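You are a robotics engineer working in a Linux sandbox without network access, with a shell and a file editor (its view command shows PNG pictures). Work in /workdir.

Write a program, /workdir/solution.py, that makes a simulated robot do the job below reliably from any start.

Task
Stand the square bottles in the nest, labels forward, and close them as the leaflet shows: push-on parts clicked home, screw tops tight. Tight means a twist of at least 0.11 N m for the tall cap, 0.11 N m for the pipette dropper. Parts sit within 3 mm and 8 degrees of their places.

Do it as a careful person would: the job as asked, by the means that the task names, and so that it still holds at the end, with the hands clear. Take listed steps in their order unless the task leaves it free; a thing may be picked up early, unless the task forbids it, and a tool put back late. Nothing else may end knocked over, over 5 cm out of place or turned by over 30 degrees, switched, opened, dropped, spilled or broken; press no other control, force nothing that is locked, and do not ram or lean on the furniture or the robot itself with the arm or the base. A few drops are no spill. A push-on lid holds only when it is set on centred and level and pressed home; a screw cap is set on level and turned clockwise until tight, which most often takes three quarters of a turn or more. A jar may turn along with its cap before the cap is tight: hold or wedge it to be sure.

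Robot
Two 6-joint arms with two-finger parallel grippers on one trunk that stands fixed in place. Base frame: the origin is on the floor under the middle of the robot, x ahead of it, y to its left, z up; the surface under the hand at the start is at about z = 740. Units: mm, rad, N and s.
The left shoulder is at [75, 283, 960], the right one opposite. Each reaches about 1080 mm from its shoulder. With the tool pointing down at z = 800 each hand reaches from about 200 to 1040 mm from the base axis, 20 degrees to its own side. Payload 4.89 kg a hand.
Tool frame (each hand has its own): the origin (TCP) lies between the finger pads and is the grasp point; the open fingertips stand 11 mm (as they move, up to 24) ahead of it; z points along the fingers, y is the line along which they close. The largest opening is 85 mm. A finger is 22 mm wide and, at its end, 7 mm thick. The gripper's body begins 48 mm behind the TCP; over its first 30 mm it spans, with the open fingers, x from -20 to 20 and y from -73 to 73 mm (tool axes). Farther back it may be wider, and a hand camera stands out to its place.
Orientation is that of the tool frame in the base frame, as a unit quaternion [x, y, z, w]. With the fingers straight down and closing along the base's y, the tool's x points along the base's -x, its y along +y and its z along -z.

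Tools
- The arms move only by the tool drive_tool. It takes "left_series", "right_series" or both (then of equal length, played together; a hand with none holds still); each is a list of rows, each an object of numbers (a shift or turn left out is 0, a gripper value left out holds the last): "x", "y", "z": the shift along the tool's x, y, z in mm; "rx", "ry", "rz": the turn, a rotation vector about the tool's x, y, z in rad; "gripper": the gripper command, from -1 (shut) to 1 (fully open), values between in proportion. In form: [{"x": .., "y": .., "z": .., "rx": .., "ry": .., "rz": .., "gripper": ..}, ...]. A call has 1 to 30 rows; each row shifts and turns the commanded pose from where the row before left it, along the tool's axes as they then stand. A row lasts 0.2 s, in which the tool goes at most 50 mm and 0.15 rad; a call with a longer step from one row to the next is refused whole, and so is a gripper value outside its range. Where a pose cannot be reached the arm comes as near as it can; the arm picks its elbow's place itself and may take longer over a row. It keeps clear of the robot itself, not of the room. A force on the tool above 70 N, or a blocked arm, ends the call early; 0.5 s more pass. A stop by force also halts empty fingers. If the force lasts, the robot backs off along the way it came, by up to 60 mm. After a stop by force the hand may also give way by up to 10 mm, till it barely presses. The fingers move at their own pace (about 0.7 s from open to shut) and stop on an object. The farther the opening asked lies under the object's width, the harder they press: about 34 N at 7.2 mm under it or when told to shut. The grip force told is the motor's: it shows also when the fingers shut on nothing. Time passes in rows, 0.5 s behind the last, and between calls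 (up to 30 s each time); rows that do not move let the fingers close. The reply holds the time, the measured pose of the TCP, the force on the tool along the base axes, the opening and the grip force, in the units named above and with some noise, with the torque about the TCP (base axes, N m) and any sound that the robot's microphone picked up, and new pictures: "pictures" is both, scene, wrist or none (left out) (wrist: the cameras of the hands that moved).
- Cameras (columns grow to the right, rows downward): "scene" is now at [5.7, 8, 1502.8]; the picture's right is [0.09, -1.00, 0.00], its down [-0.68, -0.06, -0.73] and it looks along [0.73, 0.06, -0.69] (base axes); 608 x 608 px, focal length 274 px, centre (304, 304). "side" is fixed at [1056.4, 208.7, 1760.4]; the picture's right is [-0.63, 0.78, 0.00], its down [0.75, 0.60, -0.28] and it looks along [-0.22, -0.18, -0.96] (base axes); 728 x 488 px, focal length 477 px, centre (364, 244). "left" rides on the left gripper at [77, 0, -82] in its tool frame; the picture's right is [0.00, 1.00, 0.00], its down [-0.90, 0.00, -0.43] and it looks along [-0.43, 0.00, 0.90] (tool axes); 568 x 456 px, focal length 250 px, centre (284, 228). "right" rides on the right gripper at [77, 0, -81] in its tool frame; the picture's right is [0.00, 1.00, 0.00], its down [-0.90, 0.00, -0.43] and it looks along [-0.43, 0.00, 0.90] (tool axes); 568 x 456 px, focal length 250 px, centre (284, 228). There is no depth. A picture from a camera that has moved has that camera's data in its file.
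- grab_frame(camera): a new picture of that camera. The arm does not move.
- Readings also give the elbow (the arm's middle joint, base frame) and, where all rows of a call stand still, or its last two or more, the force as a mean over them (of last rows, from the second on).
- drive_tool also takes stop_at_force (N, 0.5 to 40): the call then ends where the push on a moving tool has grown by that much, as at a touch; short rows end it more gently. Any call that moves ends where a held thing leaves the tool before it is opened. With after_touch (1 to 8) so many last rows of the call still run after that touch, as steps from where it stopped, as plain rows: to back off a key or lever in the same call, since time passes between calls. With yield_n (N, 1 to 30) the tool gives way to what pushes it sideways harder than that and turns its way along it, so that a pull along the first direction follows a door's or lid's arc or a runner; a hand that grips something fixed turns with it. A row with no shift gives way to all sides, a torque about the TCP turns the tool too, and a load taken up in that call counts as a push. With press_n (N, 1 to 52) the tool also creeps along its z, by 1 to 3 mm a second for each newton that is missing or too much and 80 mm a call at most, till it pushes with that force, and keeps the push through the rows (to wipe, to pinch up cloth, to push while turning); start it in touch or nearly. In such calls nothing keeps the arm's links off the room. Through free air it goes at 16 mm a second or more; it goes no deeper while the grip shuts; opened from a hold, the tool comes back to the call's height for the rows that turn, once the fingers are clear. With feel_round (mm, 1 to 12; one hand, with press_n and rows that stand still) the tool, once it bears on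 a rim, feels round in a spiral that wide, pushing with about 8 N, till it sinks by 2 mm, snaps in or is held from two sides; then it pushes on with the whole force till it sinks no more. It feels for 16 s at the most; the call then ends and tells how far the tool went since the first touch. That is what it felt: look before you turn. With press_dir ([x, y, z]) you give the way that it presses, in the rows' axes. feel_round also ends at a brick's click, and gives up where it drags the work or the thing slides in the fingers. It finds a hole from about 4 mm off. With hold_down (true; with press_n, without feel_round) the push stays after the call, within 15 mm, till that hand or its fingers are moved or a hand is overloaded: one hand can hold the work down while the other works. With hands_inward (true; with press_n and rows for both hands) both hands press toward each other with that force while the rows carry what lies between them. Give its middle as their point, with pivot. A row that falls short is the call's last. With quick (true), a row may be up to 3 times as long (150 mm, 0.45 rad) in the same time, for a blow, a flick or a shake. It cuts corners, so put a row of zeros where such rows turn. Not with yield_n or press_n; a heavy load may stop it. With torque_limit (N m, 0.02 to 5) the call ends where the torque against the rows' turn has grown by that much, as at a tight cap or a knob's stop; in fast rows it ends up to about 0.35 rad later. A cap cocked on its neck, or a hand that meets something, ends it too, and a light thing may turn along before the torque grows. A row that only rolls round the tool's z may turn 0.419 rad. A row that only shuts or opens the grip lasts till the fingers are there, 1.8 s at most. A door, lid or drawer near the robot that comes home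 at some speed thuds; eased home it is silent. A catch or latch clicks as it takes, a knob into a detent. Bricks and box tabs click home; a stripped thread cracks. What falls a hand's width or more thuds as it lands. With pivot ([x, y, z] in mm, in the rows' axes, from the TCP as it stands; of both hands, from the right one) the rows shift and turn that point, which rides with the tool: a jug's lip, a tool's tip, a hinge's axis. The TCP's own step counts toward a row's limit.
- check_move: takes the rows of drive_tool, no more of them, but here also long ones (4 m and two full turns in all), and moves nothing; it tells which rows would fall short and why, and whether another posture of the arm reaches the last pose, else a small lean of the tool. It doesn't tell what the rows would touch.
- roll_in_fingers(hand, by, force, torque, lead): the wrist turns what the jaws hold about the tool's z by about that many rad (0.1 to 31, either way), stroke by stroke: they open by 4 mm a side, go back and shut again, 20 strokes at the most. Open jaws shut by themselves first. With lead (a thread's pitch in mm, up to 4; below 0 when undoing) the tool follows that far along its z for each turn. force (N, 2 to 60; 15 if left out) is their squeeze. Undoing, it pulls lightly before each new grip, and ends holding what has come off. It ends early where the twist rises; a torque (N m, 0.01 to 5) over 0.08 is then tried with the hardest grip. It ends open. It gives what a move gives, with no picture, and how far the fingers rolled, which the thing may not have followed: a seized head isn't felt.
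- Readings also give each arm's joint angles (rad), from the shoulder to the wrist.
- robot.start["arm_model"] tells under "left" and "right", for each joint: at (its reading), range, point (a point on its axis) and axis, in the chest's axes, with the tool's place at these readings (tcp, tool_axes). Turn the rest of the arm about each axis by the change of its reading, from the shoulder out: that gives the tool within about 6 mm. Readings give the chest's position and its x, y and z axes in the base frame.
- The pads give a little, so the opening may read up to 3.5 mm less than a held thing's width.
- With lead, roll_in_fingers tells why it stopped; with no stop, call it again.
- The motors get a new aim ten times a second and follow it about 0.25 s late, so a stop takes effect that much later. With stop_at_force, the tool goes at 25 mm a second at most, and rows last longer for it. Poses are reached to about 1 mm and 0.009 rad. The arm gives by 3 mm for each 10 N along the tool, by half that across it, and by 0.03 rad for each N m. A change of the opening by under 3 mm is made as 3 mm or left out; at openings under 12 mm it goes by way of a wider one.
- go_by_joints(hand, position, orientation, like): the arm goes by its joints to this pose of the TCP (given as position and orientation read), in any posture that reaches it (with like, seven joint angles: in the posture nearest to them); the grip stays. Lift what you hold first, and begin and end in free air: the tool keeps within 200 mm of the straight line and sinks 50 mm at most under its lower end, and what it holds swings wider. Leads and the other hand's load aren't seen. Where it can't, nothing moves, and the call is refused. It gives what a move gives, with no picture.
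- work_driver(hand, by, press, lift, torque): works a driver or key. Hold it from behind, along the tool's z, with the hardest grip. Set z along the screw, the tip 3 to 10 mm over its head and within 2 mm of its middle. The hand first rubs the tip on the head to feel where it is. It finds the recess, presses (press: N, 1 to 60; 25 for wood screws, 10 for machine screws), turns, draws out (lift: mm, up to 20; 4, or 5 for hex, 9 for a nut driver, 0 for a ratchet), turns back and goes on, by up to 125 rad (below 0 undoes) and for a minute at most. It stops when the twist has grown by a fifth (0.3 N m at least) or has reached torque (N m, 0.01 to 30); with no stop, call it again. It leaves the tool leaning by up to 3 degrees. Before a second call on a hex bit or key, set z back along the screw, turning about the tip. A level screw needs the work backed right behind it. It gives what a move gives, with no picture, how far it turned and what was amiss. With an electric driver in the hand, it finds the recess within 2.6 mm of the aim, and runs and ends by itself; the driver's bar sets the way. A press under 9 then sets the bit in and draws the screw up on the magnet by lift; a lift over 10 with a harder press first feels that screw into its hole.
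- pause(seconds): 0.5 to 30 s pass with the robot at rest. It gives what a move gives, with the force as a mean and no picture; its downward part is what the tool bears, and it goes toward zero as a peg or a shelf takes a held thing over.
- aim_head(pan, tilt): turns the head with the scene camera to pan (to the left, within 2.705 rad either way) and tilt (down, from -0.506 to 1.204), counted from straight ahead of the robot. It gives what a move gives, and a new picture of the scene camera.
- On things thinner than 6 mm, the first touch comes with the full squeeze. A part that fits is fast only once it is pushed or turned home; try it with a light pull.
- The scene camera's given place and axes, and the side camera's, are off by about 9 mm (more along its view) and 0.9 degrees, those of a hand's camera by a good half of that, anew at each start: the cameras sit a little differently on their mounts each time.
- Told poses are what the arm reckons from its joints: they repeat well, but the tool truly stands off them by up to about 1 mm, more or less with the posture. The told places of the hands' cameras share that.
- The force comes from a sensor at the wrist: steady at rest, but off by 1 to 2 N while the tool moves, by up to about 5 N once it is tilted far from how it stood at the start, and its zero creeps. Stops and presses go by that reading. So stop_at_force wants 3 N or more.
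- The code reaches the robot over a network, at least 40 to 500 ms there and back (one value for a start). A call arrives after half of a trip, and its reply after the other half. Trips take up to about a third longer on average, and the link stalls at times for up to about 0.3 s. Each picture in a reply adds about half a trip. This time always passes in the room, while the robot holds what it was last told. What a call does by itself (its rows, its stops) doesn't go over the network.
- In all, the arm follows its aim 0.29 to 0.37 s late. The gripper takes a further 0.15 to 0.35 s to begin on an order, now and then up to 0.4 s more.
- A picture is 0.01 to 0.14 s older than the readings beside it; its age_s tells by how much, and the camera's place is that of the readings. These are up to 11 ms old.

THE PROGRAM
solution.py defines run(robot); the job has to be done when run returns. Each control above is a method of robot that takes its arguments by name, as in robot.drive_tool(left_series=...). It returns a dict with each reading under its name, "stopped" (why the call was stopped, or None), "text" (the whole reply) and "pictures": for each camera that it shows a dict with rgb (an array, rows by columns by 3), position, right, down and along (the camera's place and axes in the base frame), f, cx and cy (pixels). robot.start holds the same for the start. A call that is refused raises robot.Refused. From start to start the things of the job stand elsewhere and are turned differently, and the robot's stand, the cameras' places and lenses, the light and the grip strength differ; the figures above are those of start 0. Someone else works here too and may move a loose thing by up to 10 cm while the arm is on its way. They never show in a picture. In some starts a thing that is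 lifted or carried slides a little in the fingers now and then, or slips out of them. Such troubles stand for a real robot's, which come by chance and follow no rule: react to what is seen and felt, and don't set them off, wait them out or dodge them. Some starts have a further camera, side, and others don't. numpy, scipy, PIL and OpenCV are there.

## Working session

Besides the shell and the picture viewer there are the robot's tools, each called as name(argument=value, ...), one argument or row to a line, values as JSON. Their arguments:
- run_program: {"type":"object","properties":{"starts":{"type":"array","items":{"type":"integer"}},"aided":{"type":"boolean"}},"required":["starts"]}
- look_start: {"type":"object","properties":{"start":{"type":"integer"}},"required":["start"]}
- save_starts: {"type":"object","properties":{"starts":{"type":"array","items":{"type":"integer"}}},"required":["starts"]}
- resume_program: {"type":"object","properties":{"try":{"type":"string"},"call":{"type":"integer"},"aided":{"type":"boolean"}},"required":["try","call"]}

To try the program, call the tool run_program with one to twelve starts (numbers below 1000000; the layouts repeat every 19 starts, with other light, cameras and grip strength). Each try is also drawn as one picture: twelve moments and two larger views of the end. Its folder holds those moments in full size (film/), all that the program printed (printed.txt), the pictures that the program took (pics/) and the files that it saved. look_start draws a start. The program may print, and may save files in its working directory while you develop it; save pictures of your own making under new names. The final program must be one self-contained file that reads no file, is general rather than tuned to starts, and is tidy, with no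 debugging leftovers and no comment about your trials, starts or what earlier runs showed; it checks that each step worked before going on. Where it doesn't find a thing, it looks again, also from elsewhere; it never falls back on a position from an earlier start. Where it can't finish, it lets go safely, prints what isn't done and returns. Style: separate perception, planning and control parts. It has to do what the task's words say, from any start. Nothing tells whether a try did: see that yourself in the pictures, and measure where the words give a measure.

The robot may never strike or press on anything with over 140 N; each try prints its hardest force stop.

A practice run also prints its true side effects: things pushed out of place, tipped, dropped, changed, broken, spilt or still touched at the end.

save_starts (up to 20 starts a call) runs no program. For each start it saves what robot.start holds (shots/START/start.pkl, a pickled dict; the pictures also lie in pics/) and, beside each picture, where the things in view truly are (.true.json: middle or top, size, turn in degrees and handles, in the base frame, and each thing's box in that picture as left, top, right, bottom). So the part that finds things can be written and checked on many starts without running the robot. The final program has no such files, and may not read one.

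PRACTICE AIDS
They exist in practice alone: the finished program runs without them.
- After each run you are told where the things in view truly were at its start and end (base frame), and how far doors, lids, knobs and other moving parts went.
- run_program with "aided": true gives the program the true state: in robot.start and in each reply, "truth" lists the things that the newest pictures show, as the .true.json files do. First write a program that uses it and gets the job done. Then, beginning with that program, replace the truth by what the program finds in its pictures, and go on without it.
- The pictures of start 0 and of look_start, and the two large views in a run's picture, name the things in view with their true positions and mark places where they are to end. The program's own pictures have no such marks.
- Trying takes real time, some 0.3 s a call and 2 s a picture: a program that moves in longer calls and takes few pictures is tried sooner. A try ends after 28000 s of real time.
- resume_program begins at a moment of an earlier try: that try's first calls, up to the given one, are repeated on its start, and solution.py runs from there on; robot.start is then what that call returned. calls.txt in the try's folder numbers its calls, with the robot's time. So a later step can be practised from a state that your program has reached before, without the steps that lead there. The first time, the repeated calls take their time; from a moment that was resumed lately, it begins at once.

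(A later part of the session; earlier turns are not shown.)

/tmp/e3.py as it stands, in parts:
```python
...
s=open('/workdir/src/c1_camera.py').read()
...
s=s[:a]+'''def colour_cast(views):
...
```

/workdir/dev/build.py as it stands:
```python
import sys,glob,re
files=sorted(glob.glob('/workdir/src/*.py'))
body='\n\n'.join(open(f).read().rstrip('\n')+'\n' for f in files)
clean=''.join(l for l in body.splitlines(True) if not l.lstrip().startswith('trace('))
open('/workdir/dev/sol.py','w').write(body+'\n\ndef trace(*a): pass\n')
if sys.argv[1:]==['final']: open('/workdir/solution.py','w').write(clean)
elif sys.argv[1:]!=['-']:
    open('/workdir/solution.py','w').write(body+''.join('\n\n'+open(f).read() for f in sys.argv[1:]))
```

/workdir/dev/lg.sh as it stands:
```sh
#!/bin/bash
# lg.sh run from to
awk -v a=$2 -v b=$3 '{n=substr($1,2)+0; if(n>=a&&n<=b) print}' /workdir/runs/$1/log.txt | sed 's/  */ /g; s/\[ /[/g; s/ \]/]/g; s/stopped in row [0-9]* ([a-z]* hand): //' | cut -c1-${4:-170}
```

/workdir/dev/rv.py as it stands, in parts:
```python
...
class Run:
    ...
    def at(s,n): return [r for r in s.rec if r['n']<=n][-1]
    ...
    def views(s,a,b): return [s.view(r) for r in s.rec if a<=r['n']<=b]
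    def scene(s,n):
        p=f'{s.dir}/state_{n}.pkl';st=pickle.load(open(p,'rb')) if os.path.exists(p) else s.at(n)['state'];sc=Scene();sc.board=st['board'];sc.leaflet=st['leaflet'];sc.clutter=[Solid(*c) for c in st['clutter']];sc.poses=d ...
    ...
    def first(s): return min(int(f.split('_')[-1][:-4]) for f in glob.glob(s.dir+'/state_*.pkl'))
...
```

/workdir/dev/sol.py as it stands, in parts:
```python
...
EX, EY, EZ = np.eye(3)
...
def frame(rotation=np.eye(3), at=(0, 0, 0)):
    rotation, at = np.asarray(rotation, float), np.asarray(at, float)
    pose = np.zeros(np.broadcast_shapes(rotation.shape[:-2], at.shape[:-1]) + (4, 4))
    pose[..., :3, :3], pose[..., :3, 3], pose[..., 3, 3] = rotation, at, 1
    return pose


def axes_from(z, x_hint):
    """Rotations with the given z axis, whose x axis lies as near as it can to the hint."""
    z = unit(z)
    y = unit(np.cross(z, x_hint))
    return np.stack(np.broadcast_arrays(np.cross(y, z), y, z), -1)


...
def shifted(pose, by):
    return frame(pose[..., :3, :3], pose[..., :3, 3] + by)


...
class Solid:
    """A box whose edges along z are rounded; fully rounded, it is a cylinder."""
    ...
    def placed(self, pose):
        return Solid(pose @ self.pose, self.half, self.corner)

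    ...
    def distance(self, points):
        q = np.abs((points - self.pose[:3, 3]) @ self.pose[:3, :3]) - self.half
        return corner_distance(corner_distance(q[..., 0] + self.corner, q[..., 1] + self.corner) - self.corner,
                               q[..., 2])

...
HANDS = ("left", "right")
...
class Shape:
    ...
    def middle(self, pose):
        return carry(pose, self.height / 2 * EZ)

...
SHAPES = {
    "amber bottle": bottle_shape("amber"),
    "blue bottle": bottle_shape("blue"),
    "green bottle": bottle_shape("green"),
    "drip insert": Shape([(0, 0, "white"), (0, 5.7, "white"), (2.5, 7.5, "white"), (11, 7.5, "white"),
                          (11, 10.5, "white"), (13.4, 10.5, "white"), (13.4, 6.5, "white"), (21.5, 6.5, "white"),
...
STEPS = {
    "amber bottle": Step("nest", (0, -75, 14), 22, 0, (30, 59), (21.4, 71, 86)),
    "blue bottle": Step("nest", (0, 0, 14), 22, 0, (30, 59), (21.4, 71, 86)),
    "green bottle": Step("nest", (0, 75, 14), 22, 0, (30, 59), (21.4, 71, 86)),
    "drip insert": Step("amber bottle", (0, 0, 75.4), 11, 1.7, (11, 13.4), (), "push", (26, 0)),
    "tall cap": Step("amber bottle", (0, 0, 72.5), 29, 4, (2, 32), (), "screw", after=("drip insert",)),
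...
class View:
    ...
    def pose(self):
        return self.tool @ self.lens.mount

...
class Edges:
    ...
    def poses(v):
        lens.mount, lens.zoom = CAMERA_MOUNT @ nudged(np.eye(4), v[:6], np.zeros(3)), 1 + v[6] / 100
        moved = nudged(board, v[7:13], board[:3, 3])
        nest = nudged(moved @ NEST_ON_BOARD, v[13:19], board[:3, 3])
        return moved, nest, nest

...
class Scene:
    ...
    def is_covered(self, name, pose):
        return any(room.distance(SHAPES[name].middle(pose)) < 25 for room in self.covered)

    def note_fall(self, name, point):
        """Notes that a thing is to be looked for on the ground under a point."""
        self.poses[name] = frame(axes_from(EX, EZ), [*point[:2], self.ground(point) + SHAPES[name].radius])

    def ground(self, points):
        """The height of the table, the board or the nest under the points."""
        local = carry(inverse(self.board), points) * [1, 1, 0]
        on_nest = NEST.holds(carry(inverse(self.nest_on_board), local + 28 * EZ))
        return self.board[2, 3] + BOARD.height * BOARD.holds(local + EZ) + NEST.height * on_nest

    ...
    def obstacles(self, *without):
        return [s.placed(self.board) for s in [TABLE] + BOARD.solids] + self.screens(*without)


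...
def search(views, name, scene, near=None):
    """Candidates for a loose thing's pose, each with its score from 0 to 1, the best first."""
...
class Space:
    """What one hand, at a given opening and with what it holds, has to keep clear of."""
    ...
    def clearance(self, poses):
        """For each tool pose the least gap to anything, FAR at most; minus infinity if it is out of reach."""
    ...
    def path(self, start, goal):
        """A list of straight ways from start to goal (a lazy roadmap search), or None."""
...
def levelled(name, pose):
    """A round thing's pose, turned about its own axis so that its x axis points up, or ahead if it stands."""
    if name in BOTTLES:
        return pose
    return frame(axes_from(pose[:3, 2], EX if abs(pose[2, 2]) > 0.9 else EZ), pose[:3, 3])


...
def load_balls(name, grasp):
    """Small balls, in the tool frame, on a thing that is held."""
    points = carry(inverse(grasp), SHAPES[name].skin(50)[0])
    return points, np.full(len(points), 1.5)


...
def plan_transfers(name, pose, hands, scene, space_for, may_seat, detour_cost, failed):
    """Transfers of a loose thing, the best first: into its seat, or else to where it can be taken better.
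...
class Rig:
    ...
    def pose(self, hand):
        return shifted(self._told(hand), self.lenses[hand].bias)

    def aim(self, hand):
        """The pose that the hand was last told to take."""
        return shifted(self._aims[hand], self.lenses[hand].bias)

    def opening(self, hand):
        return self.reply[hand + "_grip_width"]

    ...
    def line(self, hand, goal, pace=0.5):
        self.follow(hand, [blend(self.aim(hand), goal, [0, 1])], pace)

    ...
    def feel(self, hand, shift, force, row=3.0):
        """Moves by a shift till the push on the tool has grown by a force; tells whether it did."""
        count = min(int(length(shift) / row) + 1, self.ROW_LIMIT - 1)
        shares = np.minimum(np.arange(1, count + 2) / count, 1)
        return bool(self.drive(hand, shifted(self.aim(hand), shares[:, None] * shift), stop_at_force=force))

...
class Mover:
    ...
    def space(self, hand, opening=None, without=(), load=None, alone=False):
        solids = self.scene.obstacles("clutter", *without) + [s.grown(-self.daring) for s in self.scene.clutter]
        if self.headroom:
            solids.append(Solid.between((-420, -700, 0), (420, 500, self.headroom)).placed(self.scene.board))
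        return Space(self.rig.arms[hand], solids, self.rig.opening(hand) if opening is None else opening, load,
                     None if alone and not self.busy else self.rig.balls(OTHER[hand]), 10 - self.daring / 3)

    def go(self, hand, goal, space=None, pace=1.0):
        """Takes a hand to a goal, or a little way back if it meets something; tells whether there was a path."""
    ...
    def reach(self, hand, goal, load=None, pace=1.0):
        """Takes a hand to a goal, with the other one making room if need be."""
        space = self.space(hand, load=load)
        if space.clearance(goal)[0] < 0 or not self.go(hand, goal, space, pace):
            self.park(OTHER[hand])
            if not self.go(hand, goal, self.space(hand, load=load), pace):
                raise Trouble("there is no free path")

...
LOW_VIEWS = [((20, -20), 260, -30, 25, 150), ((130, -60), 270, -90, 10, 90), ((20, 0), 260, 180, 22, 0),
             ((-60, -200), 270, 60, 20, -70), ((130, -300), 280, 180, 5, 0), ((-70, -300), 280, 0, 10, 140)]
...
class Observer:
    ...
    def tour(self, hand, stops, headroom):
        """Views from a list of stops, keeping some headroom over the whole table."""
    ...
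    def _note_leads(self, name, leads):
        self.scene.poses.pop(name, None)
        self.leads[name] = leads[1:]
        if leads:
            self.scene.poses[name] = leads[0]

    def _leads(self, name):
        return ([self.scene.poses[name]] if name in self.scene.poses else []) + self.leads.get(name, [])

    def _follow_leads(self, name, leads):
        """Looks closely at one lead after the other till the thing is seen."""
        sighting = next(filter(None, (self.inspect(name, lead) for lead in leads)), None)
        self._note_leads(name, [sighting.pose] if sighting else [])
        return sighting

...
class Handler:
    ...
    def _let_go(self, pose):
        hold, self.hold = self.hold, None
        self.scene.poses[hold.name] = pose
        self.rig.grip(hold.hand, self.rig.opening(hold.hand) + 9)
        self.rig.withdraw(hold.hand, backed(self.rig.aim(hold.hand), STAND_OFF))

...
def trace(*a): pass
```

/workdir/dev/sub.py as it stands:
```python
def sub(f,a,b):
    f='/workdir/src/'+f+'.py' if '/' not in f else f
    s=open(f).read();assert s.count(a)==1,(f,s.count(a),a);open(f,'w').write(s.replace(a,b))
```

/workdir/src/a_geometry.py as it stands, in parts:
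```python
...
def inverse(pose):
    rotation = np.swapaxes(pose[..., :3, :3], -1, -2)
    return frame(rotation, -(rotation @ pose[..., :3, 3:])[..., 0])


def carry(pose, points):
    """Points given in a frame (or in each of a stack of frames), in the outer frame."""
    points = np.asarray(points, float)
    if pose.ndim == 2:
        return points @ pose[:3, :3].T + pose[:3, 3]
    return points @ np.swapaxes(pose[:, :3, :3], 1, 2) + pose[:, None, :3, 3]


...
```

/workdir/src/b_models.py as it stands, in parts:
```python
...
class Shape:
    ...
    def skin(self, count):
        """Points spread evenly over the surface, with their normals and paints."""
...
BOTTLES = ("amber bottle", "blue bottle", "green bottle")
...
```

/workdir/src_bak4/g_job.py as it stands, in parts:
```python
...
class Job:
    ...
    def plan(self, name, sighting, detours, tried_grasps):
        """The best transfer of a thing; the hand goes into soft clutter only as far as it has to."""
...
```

```bash
cd /workdir; bash dev/lg.sh 033_start1014 70 142 170 | grep -v leads; sed -n 110,329p src/c4_search.py | grep -n "def find_leads" -A 30
```

```text
#72 seen pipet n1 s0.28 at [787.4 192.4 761.2] tilt 86 d [-0.1 -1.1 -1.] 2° err [0.4 -1.6 -0.8] 90
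#74 seen pipet n1 s0.39 at [787.5 192.5 760.] tilt 83 d [0.1 0.1 -1.2] 4° err [0.5 -1.5 -2.] 90
#77 seen tall n1 s0.76 at [679.4 271.1 764.1] tilt 1 d [-0.2 0.6 -0.6] 2° err [0.4 0.1 0.1] 0
#79 seen tall n1 s0.65 at [679.4 270.8 763.8] tilt 1 d [-0. -0.2 -0.3] 1° err [0.4 -0.2 -0.2] 0
#81 seen drip n1 s0.51 at [848.5 41.4 750.1] tilt 70 d [0.2 -0.2 -0.9] 2° err [0.5 -0.6 -0.9] 70
#83 seen drip n1 s0.49 at [848.3 41.9 750.3] tilt 70 d [-0.2 0.5 0.2] 1° err [0.3 -0.1 -0.7] 70
#83 plan left stage lean 90 waist [0. -0. 12.5] w 29/44 c53 goal [423. -31. 756.] z [-0. -0. -1.]
#86 pre pipet n1 s0.59 at [786.3 192.3 761.7] tilt 86 d [-1.2 -0.2 1.6] 3° err [-0.7 -1.7 -0.3] 90
#89 shut [-0.4 0.4 0.4]: F [0.2 -0.1 0.5] w 28.4 | 
#93 down [-0.2 0.9 -1.]: F [-0.2 -0.3 0.4] w 28.4 | touch
#95 plan left stage lean 35 waist [0.6 0. 13.3] w 29/44 c58 goal [472. -144. 756.] z [-0.4 -0.7 -0.6]
#98 pre tall n1 s0.88 at [679.3 270.9 763.9] tilt 1 d [-0.1 0.1 0.1] 0° err [0.3 -0.1 -0.1] 0
#100 shut [0.4 -1.1 1.1]: F [0.3 -1.5 2.5] w 28.8 | 
#105 down [0.2 -0.8 -1.9]: F [-0.3 0.4 -0.3] w 28.8 | touch
#107 plan left stage lean 78 waist [2.7 0. 16.] w 21/36 c54 goal [408. 90. 752.] z [-0.2 0. -1.]
#110 pre drip n1 s0.72 at [848.2 41.6 750.2] tilt 70 d [-0.1 -0.2 -0.1] 1° err [0.2 -0.4 -0.8] 70
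#112 shut [-1. 0.5 -0.5]: F [0.1 -0.4 0.3] w 20.4 | 
#117 down [0. -0.3 -1.]: F [0. -0.3 0.1] w 20.4 | touch
#124 true leaflet [803.0, 230.0, 835.0] 166.0 91
#124 back [-2.1 2.1 1.2] [0.18, -1.21, -0.09]: F [-4.8 2.1 -5.1] w 3.2 | 
#142 true leaflet [803.0, 230.0, 835.0] 167.0 91
#142 leaflet [803. 228.1 856.] 0.934593950435304
#142 BEGIN amber bottle real 568 cpu 54 sim 448
185:def find_leads(views, names, scene):
186-    """For each of the named things, the few poses that views of the whole table suggest, the best first."""
187-    scene, leads = copy.copy(scene), {}
188-    scene.poses = {name: pose for name, pose in scene.poses.items() if name not in names}
189-    for name in (*BOTTLES, "dust cap", "pipette dropper", "pour spout", "tall cap", "drip insert"):
190-        if name in names:
191-            found = search(views, name, scene)
192-            trace("leads", name, found)
193-            leads[name] = [pose for pose, score in found if score > 0.12][:3]
194-            if leads[name]:
195-                scene.poses[name] = leads[name][0]
196-    return leads
197-
198-
199-def right_way_round(views, name, pose, solids):
200-    """The lookalike of a pose that the thing's marks bear out, or None if the views leave it open."""
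201-    poses = pose @ lookalikes(name)
202-    if name not in MARKS:
203-        return pose
204-    light, dark, facing = np.swapaxes(np.array(MARKS[name], float), 0, 1)
205-    contrast, seen, (absent, present, most) = np.zeros(len(poses)), np.zeros(len(poses)), CONTRASTS[name]
206-    for (i, candidate), view in itertools.product(enumerate(poses), views):
207-        points = carry(candidate, [light, dark])
208-        pixels, toward = view.project(points), view.eye - points[0]
209-        squareness = (unit(toward) * (facing @ candidate[:3, :3].T)).sum(1)
210-        weight = np.clip(squareness - 0.25, 0, 0.4) * (200 / length(toward)) ** 2 / 3
211-        weight *= view.contains(pixels).all(0) & ~hidden(view, points[0], solids) & ~hidden(view, points[1], solids)
212-        lightness = np.log(sample(view.smooth, pixels) + 6).mean(-1)
213-        contrast[i] += weight @ np.clip(lightness[0] - lightness[1], -most / 6, most)
214-        seen[i] += weight.sum()
215-    contrast /= seen + 0.1
```

```bash
cd /workdir; sed -n 205,306p src/c4_search.py; cat > dev/t20.py <<'EOF'
from rv import *
R=Run('033_start1014')
sc=R.scene(74)
print({k:SHAPES[k].middle(v) for k,v in sc.poses.items()})
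home=R.scene(42).leaflet
room=Solid(frame(axes_from(EZ, home[:3, 0]), home[:3, 3]), (172, 255, 400), 40)
p=np.array([830,93,752.])
print('dist',room.distance(p),[ (n,round(float(min(s.placed(v).distance(p) for s in SHAPES[n].solids)),1)) for n,v in sc.poses.items()])
EOF
cd dev && OMP_NUM_THREADS=1 python3 t20.py
```

```text
    world, total, weights = carry(poses, points), 0, 0.03 * len(points)
    for sight in sights:
        toward = (inverse(poses) @ [*sight.view.eye, 1])[:, None, :3] - points
        distance = length(toward)
        evidence, seen = sight.paint_at(world, paints)
        if shape.label:
            band = np.searchsorted(shape.label, points[:, 2]) == 1
            evidence[:, band] += 0.8 * sight.paint_at(world[:, band], PAINTS.index("white"))[0]
        facing = (toward * normals).sum(2) / distance
        weight = seen * (paints >= 0) * np.clip(3 * facing, 0, 1) * (200 / distance) ** 2
        total, weights = total + (weight * evidence).sum(1), weights + weight.sum(1)
    return total / weights


def resting_poses(name, spot, scene):
    """Poses in which a thing could stand or lie about a spot."""
    shape = SHAPES[name]
    offsets = np.linspace(-1, 1, 5) * shape.radius * (0.8 if name in BOTTLES else 0.5)
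    lying, poses = axes_from(heading(np.arange(0, 360, 12)), EZ), []
    postures = [(lying, shape.radius), (spin(EZ, np.arange(0, 90, 15 if name in BOTTLES else 90)), shape.waist)]
    if name in BOTTLES:
        postures.append((lying @ spin(EZ, 45), 1.3 * shape.radius))
    for rotations, height in postures:
        x, y, i = grid(offsets, offsets, range(len(rotations)))
        waists = spot + np.stack([x, y, 0 * x], 1)
        waists[:, 2] = scene.ground(waists) + height
        poses.append(frame(rotations[i], waists - shape.waist * rotations[i, :, 2]))
    return np.concatenate(poses)


def resting_spreads(pose):
    """How far a thing that rests about this way may be off: one that stands does so upright."""
    return [3, 3, 0.5, 1, 1, 12] if abs(pose[2, 2]) > 0.9 else [3, 3, 1, 12, 12, 12]


def likely_spots(sights, name, scene, near, count):
    """The places, anywhere or near a given one, where all paints of a thing come together best."""
    shape, step = SHAPES[name], 5
    points = work_area(scene, step)
    points[..., 2] = scene.ground(points) + shape.radius
    paints = set(shape.paints) - {-1}
    blur = shape.radius / step * (0.2 + 0.25 * len(paints))
    strength = np.prod([cv2.GaussianBlur(mean_evidence(sights, points, paint), (0, 0), blur) for paint in paints], 0)
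    ways = (AROUND[:, :2] * min(shape.height + 8, 55) / step).round().astype(int)
    around = [np.roll(strength, way, (0, 1)) for way in ways]
    strength -= 0.7 * np.max(around, 0) if shape.height < 40 else np.percentile(around, 70, 0)
    spots = []
    if near is not None:
        strength *= length((points - near)[..., :2]) < 140
        spots.append(near)
    floor = max(0.1 ** len(paints), strength.max() * 0.45 ** len(paints))
    while len(spots) < count and strength.max() > floor:
        spots.append(points.reshape(-1, 3)[strength.argmax()])
        strength[length(points - spots[-1]) < 2 * shape.radius + 5] = 0
    return spots


def nearest_views(views, point, solids, count):
    showing = [view for view in views
               if view.contains(view.project(point), 8) and not hidden(view, point[None], solids)[0]]
    return sorted(showing, key=lambda view: length(view.eye - point))[:count]


def search(views, name, scene, near=None):
    """Candidates for a loose thing's pose, each with its score from 0 to 1, the best first."""
    shape, solids, found = SHAPES[name], scene.screens(name), []
    sights = {view: Sight(view, scene.board[2, 3] + 8 + shape.radius, solids) for view in views}
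    for spot in likely_spots(sights.values(), name, scene, near, 8 if near is None else 4):
        close = nearest_views(views, spot, solids, 4)
        if not close:
            continue
        score = partial(paint_score, [sights[view] for view in close], shape)
        poses = resting_poses(name, spot, scene)
        scores, fits = score(poses), []
        floor = max(0.75 * scores.max(), 0.15)
        scores[poses[:, 2, 2] > 0.9] *= 1.0 if name in BOTTLES else 1.25
        while len(fits) < (11 if shape.height < 40 else 6) and scores.max() > floor:
            pose = poses[scores.argmax()]
            scores[(length(turn_between(pose, poses)) < 0.47) & (np.abs(poses[:, 2, 3] - pose[2, 3]) < 4)] = 0
            pose, _ = climb(score, pose, shape.waist * EZ, [3, 3, 0, 0, 0, 4], 3, 60)
            pose, _ = fit_pose(close, shape, pose, [5, 5, 0.2, 3, 3, 15], (6, 4), solids, spacing=3)
            pose, support = fit_pose(close, shape, pose, resting_spreads(pose), (4, 3, 2), solids)
            fits.append((pose, np.sqrt(support * weakest_support(close, shape, pose, solids)) * score(pose[None])[0]))
        found += fits
    found.sort(key=lambda fit: -fit[1])
    middles = [shape.middle(pose) for pose, _ in found]
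    return [fit for i, fit in enumerate(found) if all(length(m - middles[i]) > shape.height for m in middles[:i])]


def find_leads(views, names, scene):
    """For each of the named things, the few poses that views of the whole table suggest, the best first."""
    scene, leads = copy.copy(scene), {}
    scene.poses = {name: pose for name, pose in scene.poses.items() if name not in names}
    for name in (*BOTTLES, "dust cap", "pipette dropper", "pour spout", "tall cap", "drip insert"):
        if name in names:
            found = search(views, name, scene)
            trace("leads", name, found)
            leads[name] = [pose for pose, score in found if score > 0.12][:3]
            if leads[name]:
                scene.poses[name] = leads[name][0]
    return leads

{'pipette dropper': array([787.38, 192.43, 761.2 ]), 'pour spout': array([829.44,  92.81, 751.65]), 'tall cap': array([823.44, 100.01, 752.87]), 'drip insert': array([848.35,  41.64, 750.67]), 'amber bottle': array([ 718.22, -176.36,  790.95]), 'blue bottle': array([ 796.95, -194.39,  791.19]), 'green bottle': array([ 594.86, -219.37,  791.07]), 'dust cap': array([520.71, 245.33, 747.73])}
dist -32.204608065826704 [('pipette dropper', 80.4), ('pour spout', -3.6), ('tall cap', -8.1), ('drip insert', 40.1), ('amber bottle', 268.7), ('blue bottle', 270.8), ('green bottle', 367.8), ('dust cap', 333.5)]
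```

```bash
cd /workdir && rm -rf src_bak6 && cp -r src src_bak6 && sed -n 1,30p src/a_geometry.py && grep -n "def skin" -A 12 src/b_models.py && cat > /tmp/e1.py <<'EOF'
import sys; sys.path.insert(0,'/workdir/dev')
from sub import sub
sub('c4_search', '''def find_leads(views, names, scene):
    """For each of the named things, the few poses that views of the whole table suggest, the best first."""
    scene, leads = copy.copy(scene), {}
    scene.poses = {name: pose for name, pose in scene.poses.items() if name not in names}
    for name in (*BOTTLES, "dust cap", "pipette dropper", "pour spout", "tall cap", "drip insert"):
        if name in names:
            found = search(views, name, scene)
            trace("leads", name, found)
            leads[name] = [pose for pose, score in found if score > 0.12][:3]
            if leads[name]:
                scene.poses[name] = leads[name][0]
    return leads
''', '''def overlap(name, pose, other, other_pose):
    """Whether two things at these poses would lie in each other."""
    points = carry(inverse(other_pose) @ pose, SHAPES[name].skin(50)[0])
    return any(solid.distance(points).min() < -5 for solid in SHAPES[other].solids)


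def find_leads(views, names, scene):
    """For each of the named things, the few poses that views of the whole table suggest, the best first.

    A place that suits another thing better is left to that one.
    """
    scene, fits = copy.copy(scene), {}
    scene.poses = {name: pose for name, pose in scene.poses.items() if name not in names}
    for name in (*BOTTLES, "dust cap", "pipette dropper", "pour spout", "tall cap", "drip insert"):
        if name in names:
            fits[name] = [(pose, score) for pose, score in search(views, name, scene) if score > 0.12][:3]
            trace("leads", name, fits[name])
            if fits[name]:
                scene.poses[name] = fits[name][0][0]
    best = [(name, *found[0]) for name, found in fits.items() if found]

    def is_taken(name, pose, score):
        return any(other != name and better > score and overlap(name, pose, other, at) for other, at, better in best)

    return {name: [pose for pose, score in found if not is_taken(name, pose, score)] for name, found in fits.items()}
''')
sub('f1_observer', '''        sightings = {}
        for name, leads in find_leads(self.tour(hand, LOW_VIEWS, 98), loose, self.scene).items():
            in_the_open = [lead for lead in self._leads(name) + leads if not self.scene.is_covered(name, lead)]
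            sighting = self._follow_leads(name, [lead for lead in leads if self.scene.is_covered(name, lead)])
            if sighting:
                sightings[name] = sighting
            else:
                self._note_leads(name, in_the_open)
        return sightings
''', '''        found, in_the_open, sightings = find_leads(self.tour(hand, LOW_VIEWS, 98), loose, self.scene), {}, {}
        for name, leads in found.items():
            in_the_open[name] = [lead for lead in self._leads(name) + leads if not self.scene.is_covered(name, lead)]
            self._note_leads(name, leads + in_the_open[name])
        for name, leads in found.items():
            sighting = self._follow_leads(name, [lead for lead in leads if self.scene.is_covered(name, lead)])
            if sighting:
                sightings[name] = sighting
            else:
                self._note_leads(name, in_the_open[name])
        return sightings
''')
EOF
cat dev/sub.py; python3 /tmp/e1.py
```

```text
"""Closure trial: stand three square bottles in their nest and close them as the leaflet shows.

The file has six parts: geometry, the models of the things, perception, planning, control and the job.
Lengths are in mm, forces in N; poses are 4 x 4 matrices in the robot's base frame.
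"""
import copy
import heapq
import itertools
from collections import Counter
from dataclasses import dataclass, replace
from functools import cached_property, lru_cache, partial
from operator import itemgetter

import cv2
import numpy as np
from scipy.spatial.transform import Rotation


# ======================================================================================================
# Geometry
# ======================================================================================================

EX, EY, EZ = np.eye(3)
TOOL_DOWN = np.diag([-1.0, 1.0, -1.0])
SECOND = itemgetter(1)


def length(v):
    return np.linalg.norm(v, axis=-1)

104:    def skin(self, count):
105-        """Points spread evenly over the surface, with their normals and paints."""
106-        shares = (np.arange(count) + 0.5) / count
107-        faces = np.searchsorted(np.cumsum(self.face_areas) / self.face_areas.sum(), shares)
108-        s, t = (np.arange(count)[:, None] * 0.618034) % 1, (np.arange(count)[:, None] * 0.754878) % 1
109-        a, b, c, d = np.swapaxes(self.quads[faces], 0, 1)
110-        return (a + t * (b - a)) * (1 - s) + (d + t * (c - d)) * s, self.face_normals[faces], self.face_paints[faces]
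111-
112-
113-# Clusters of each paint's looks: share, then mean and spread of lightness, of redness and of yellowness.
114-COLOURS = {
115-    "board": [(.76, 295, 8, 4, 1, 26, 2), (.15, 268, 20, 5, 1.2, 28, 2.5), (.09, 299, 8, 2, 1.5, 21, 3)],
116-    "table": [(.92, 233, 11, -1, 1, -3, 2), (.06, 236, 10, 2, 1.2, 1, 2), (.02, 202, 13, 0, 1.2, -1, 2.7)],
def sub(f,a,b):
    f='/workdir/src/'+f+'.py' if '/' not in f else f
    s=open(f).read();assert s.count(a)==1,(f,s.count(a),a);open(f,'w').write(s.replace(a,b))
```

```bash
cd /workdir && export OMP_NUM_THREADS=1 && python3 dev/build.py - && cat > dev/t20.py <<'EOF'
from rv import *
R=Run('033_start1014')
sc=R.scene(74)
n='tall cap';m='pour spout'
print('overlap',overlap(n,sc.poses[n],m,sc.poses[m]),overlap(m,sc.poses[m],n,sc.poses[n]))
for a,b in ((n,m),(m,n)):
    pts=carry(inverse(sc.poses[b])@sc.poses[a],SHAPES[a].skin(50)[0]);print([s.distance(pts).min() for s in SHAPES[b].solids])
sc=R.scene(337);r=R.at(337);name='pour spout';pose=levelled(name,sc.poses[name])
def space_for(hand,opening,load=None): return Space(R.arms[hand],sc.obstacles(name),opening,load)
plans=plan_transfers(name,pose,HANDS,sc,space_for,True,35,[])
p=plans[0];print(p.hand,p.cost,p.approach,p.width)
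tool=pose@p.grasp;print(tool,r['tools'][p.hand])
way_in=-tool[:3,:3]@p.approach
sp=space_for(p.hand,8.8,load_balls(name,p.grasp));sp0=space_for(p.hand,8.8)
goal=shifted(p.goal,24*EZ)@p.grasp
for k in (0.2,0.5,1,1.5,2):
    s=shifted(tool,6*EZ-k*way_in);w=sp.path(s,goal)
    print(k,sp.clearance(s),sp0.clearance(s),[sp.clearance(shifted(s,h*EZ))[0].round(1) for h in (10,30,60)],w and len(w))
EOF
cd dev && python3 t20.py
```

```text
overlap False True
[np.float64(-3.663402752223774), np.float64(-4.035351632724781), np.float64(-2.878359125525588)]
[np.float64(-11.547769445226798)]
right 205.0342816622415 [ 19.02   0.   -40.78] 8.0
[[ -0.47  -0.88  -0.12 828.15]
 [ -0.81   0.37   0.46  75.48]
 [ -0.36   0.31  -0.88 769.37]
 [  0.     0.     0.     1.  ]] [[ -0.47  -0.87  -0.11 824.66]
 [ -0.8    0.37   0.47  44.26]
 [ -0.37   0.31  -0.88 803.18]
 [  0.     0.     0.     1.  ]]
0.2 [1.36] [2.87] [np.float64(-3.0), np.float64(-3.4), np.float64(14.7)] None
0.5 [-2.04] [7.24] [np.float64(-3.3), np.float64(1.6), np.float64(27.4)] None
1 [-3.04] [26.12] [np.float64(5.6), np.float64(22.8), np.float64(30.0)] 2
1.5 [18.83] [30.] [np.float64(26.8), np.float64(30.0), np.float64(30.0)] 2
2 [30.] [30.] [np.float64(30.0), np.float64(30.0), np.float64(30.0)] 2
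```

```bash
cd /workdir && cat > /tmp/e2.py <<'EOF'
import sys; sys.path.insert(0,'/workdir/dev')
from sub import sub
sub('c4_search', '''def overlap(name, pose, other, other_pose):
    """Whether two things at these poses would lie in each other."""
    points = carry(inverse(other_pose) @ pose, SHAPES[name].skin(50)[0])
    return any(solid.distance(points).min() < -5 for solid in SHAPES[other].solids)
''', '''def overlap(*things):
    """Whether things, each given by its name and a pose, would lie in each other."""
    return any(solid.placed(at).distance(carry(pose, SHAPES[name].skin(50)[0])).min() < -5
               for (name, pose), (other, at) in itertools.permutations(things, 2) for solid in SHAPES[other].solids)
''')
sub('c4_search', '''        return any(other != name and better > score and overlap(name, pose, other, at) for other, at, better in best)
''', '''        return any(overlap((name, pose), (other, at)) for other, at, rival in best if other != name and rival > score)
''')
sub('f2_handler', '''        rig.line(hand, shifted(rig.aim(hand), lift))

''', '''        rig.line(hand, shifted(rig.aim(hand), lift))
        if not self._laden_space().path(rig.aim(hand), shifted(plan.goal @ plan.grasp, 90 * EZ)):
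            rig.feel(hand, -way_in, 6)

    def _laden_space(self):
        return self.mover.space(self.hold.hand, load=load_balls(self.hold.name, self.hold.grasp))

''')
sub('f2_handler', '''            if self.hold and rig.opening(hold.hand) > 3:
                self.mover.reach(hold.hand, shifted(hold.origin, 60 * EZ), load_balls(hold.name, hold.grasp))
                rig.feel(hold.hand, -60 * EZ, 4)
                self._let_go(rig.pose(hold.hand) @ inverse(hold.grasp))
        if self.hold:
            self.scene.note_fall(hold.name, rig.pose(hold.hand)[:3, 3])
            self.hold = None
''', '''            if self.hold and rig.opening(hold.hand) > 3:
                self._put_back()
        if self.hold:
            self.scene.note_fall(hold.name, rig.pose(hold.hand)[:3, 3])
            self.hold = None

    def _put_back(self):
        """Lowers the held thing till it bears and lets it go: where it was taken or, with no way there, on the spot."""
        rig, hold = self.rig, self.hold
        with contextlib.suppress(Trouble):
            self.mover.go(hold.hand, shifted(hold.origin, 60 * EZ), self._laden_space())
        at = rig.pose(hold.hand)[:3, 3]
        rig.feel(hold.hand, (self.scene.ground(at) - at[2]) * EZ, 4)
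        self._let_go(rig.pose(hold.hand) @ inverse(hold.grasp))
''')
sub('a_geometry', 'import copy\n', 'import contextlib\nimport copy\n')
EOF
python3 /tmp/e2.py; export OMP_NUM_THREADS=1; python3 dev/build.py dev/hooks.py; cat dev/resume.txt 2>/dev/null; cat > dev/t20.py <<'EOF'
from rv import *
R=Run('033_start1014')
sc=R.scene(42)
V=R.views(0,42);print(len(V))
L=find_leads(V[2:],STEPS,sc)
for k,v in L.items(): print(k,[SHAPES[k].middle(p).round() for p in v])
EOF
cd dev; python3 t20.py; awk 'length>120' ../src/*.py; cat tr.sh
```

```text
029_start54 362
18
amber bottle [array([ 718., -176.,  791.])]
blue bottle [array([ 797., -194.,  791.])]
green bottle [array([ 595., -219.,  791.])]
dust cap [array([521., 245., 748.])]
pipette dropper [array([809., 126., 761.])]
pour spout [array([829.,  93., 752.]), array([648., 153., 759.])]
tall cap [array([ 596., -427.,  753.]), array([705., 136., 763.])]
drip insert [array([848.,  42., 751.])]
for d in /workdir/runs/$1_start*; do echo "== $(basename $d) $(grep END $d/log.txt | cut -c1-40)"; grep -E "TROUBLE|NO PATH|!!" $d/log.txt | sed 's/stopped in row [0-9]* ([a-z]* hand): //; s/; the commanded pose.*@/ @/; s/stops so far: [0-9]*//' | grep -v 'first touch' | awk '{n=$1;$1="";if($0==p){c++}else{if(p!="")print "  " f p (c>1?" x" c:"");p=$0;c=1;f=n}}END{if(p!="")print "  " f p (c>1?" x" c:"")}' | cut -c1-140 | head -12; done
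```

```bash
cd /workdir && grep -n "resume" dev/hooks.py
```

```text
67:        path,n=open('/workdir/dev/resume.txt').read().split();restore(job,f'/workdir/runs/{path}/state_{n}.pkl');job.rig.robot.n=int(n)
```

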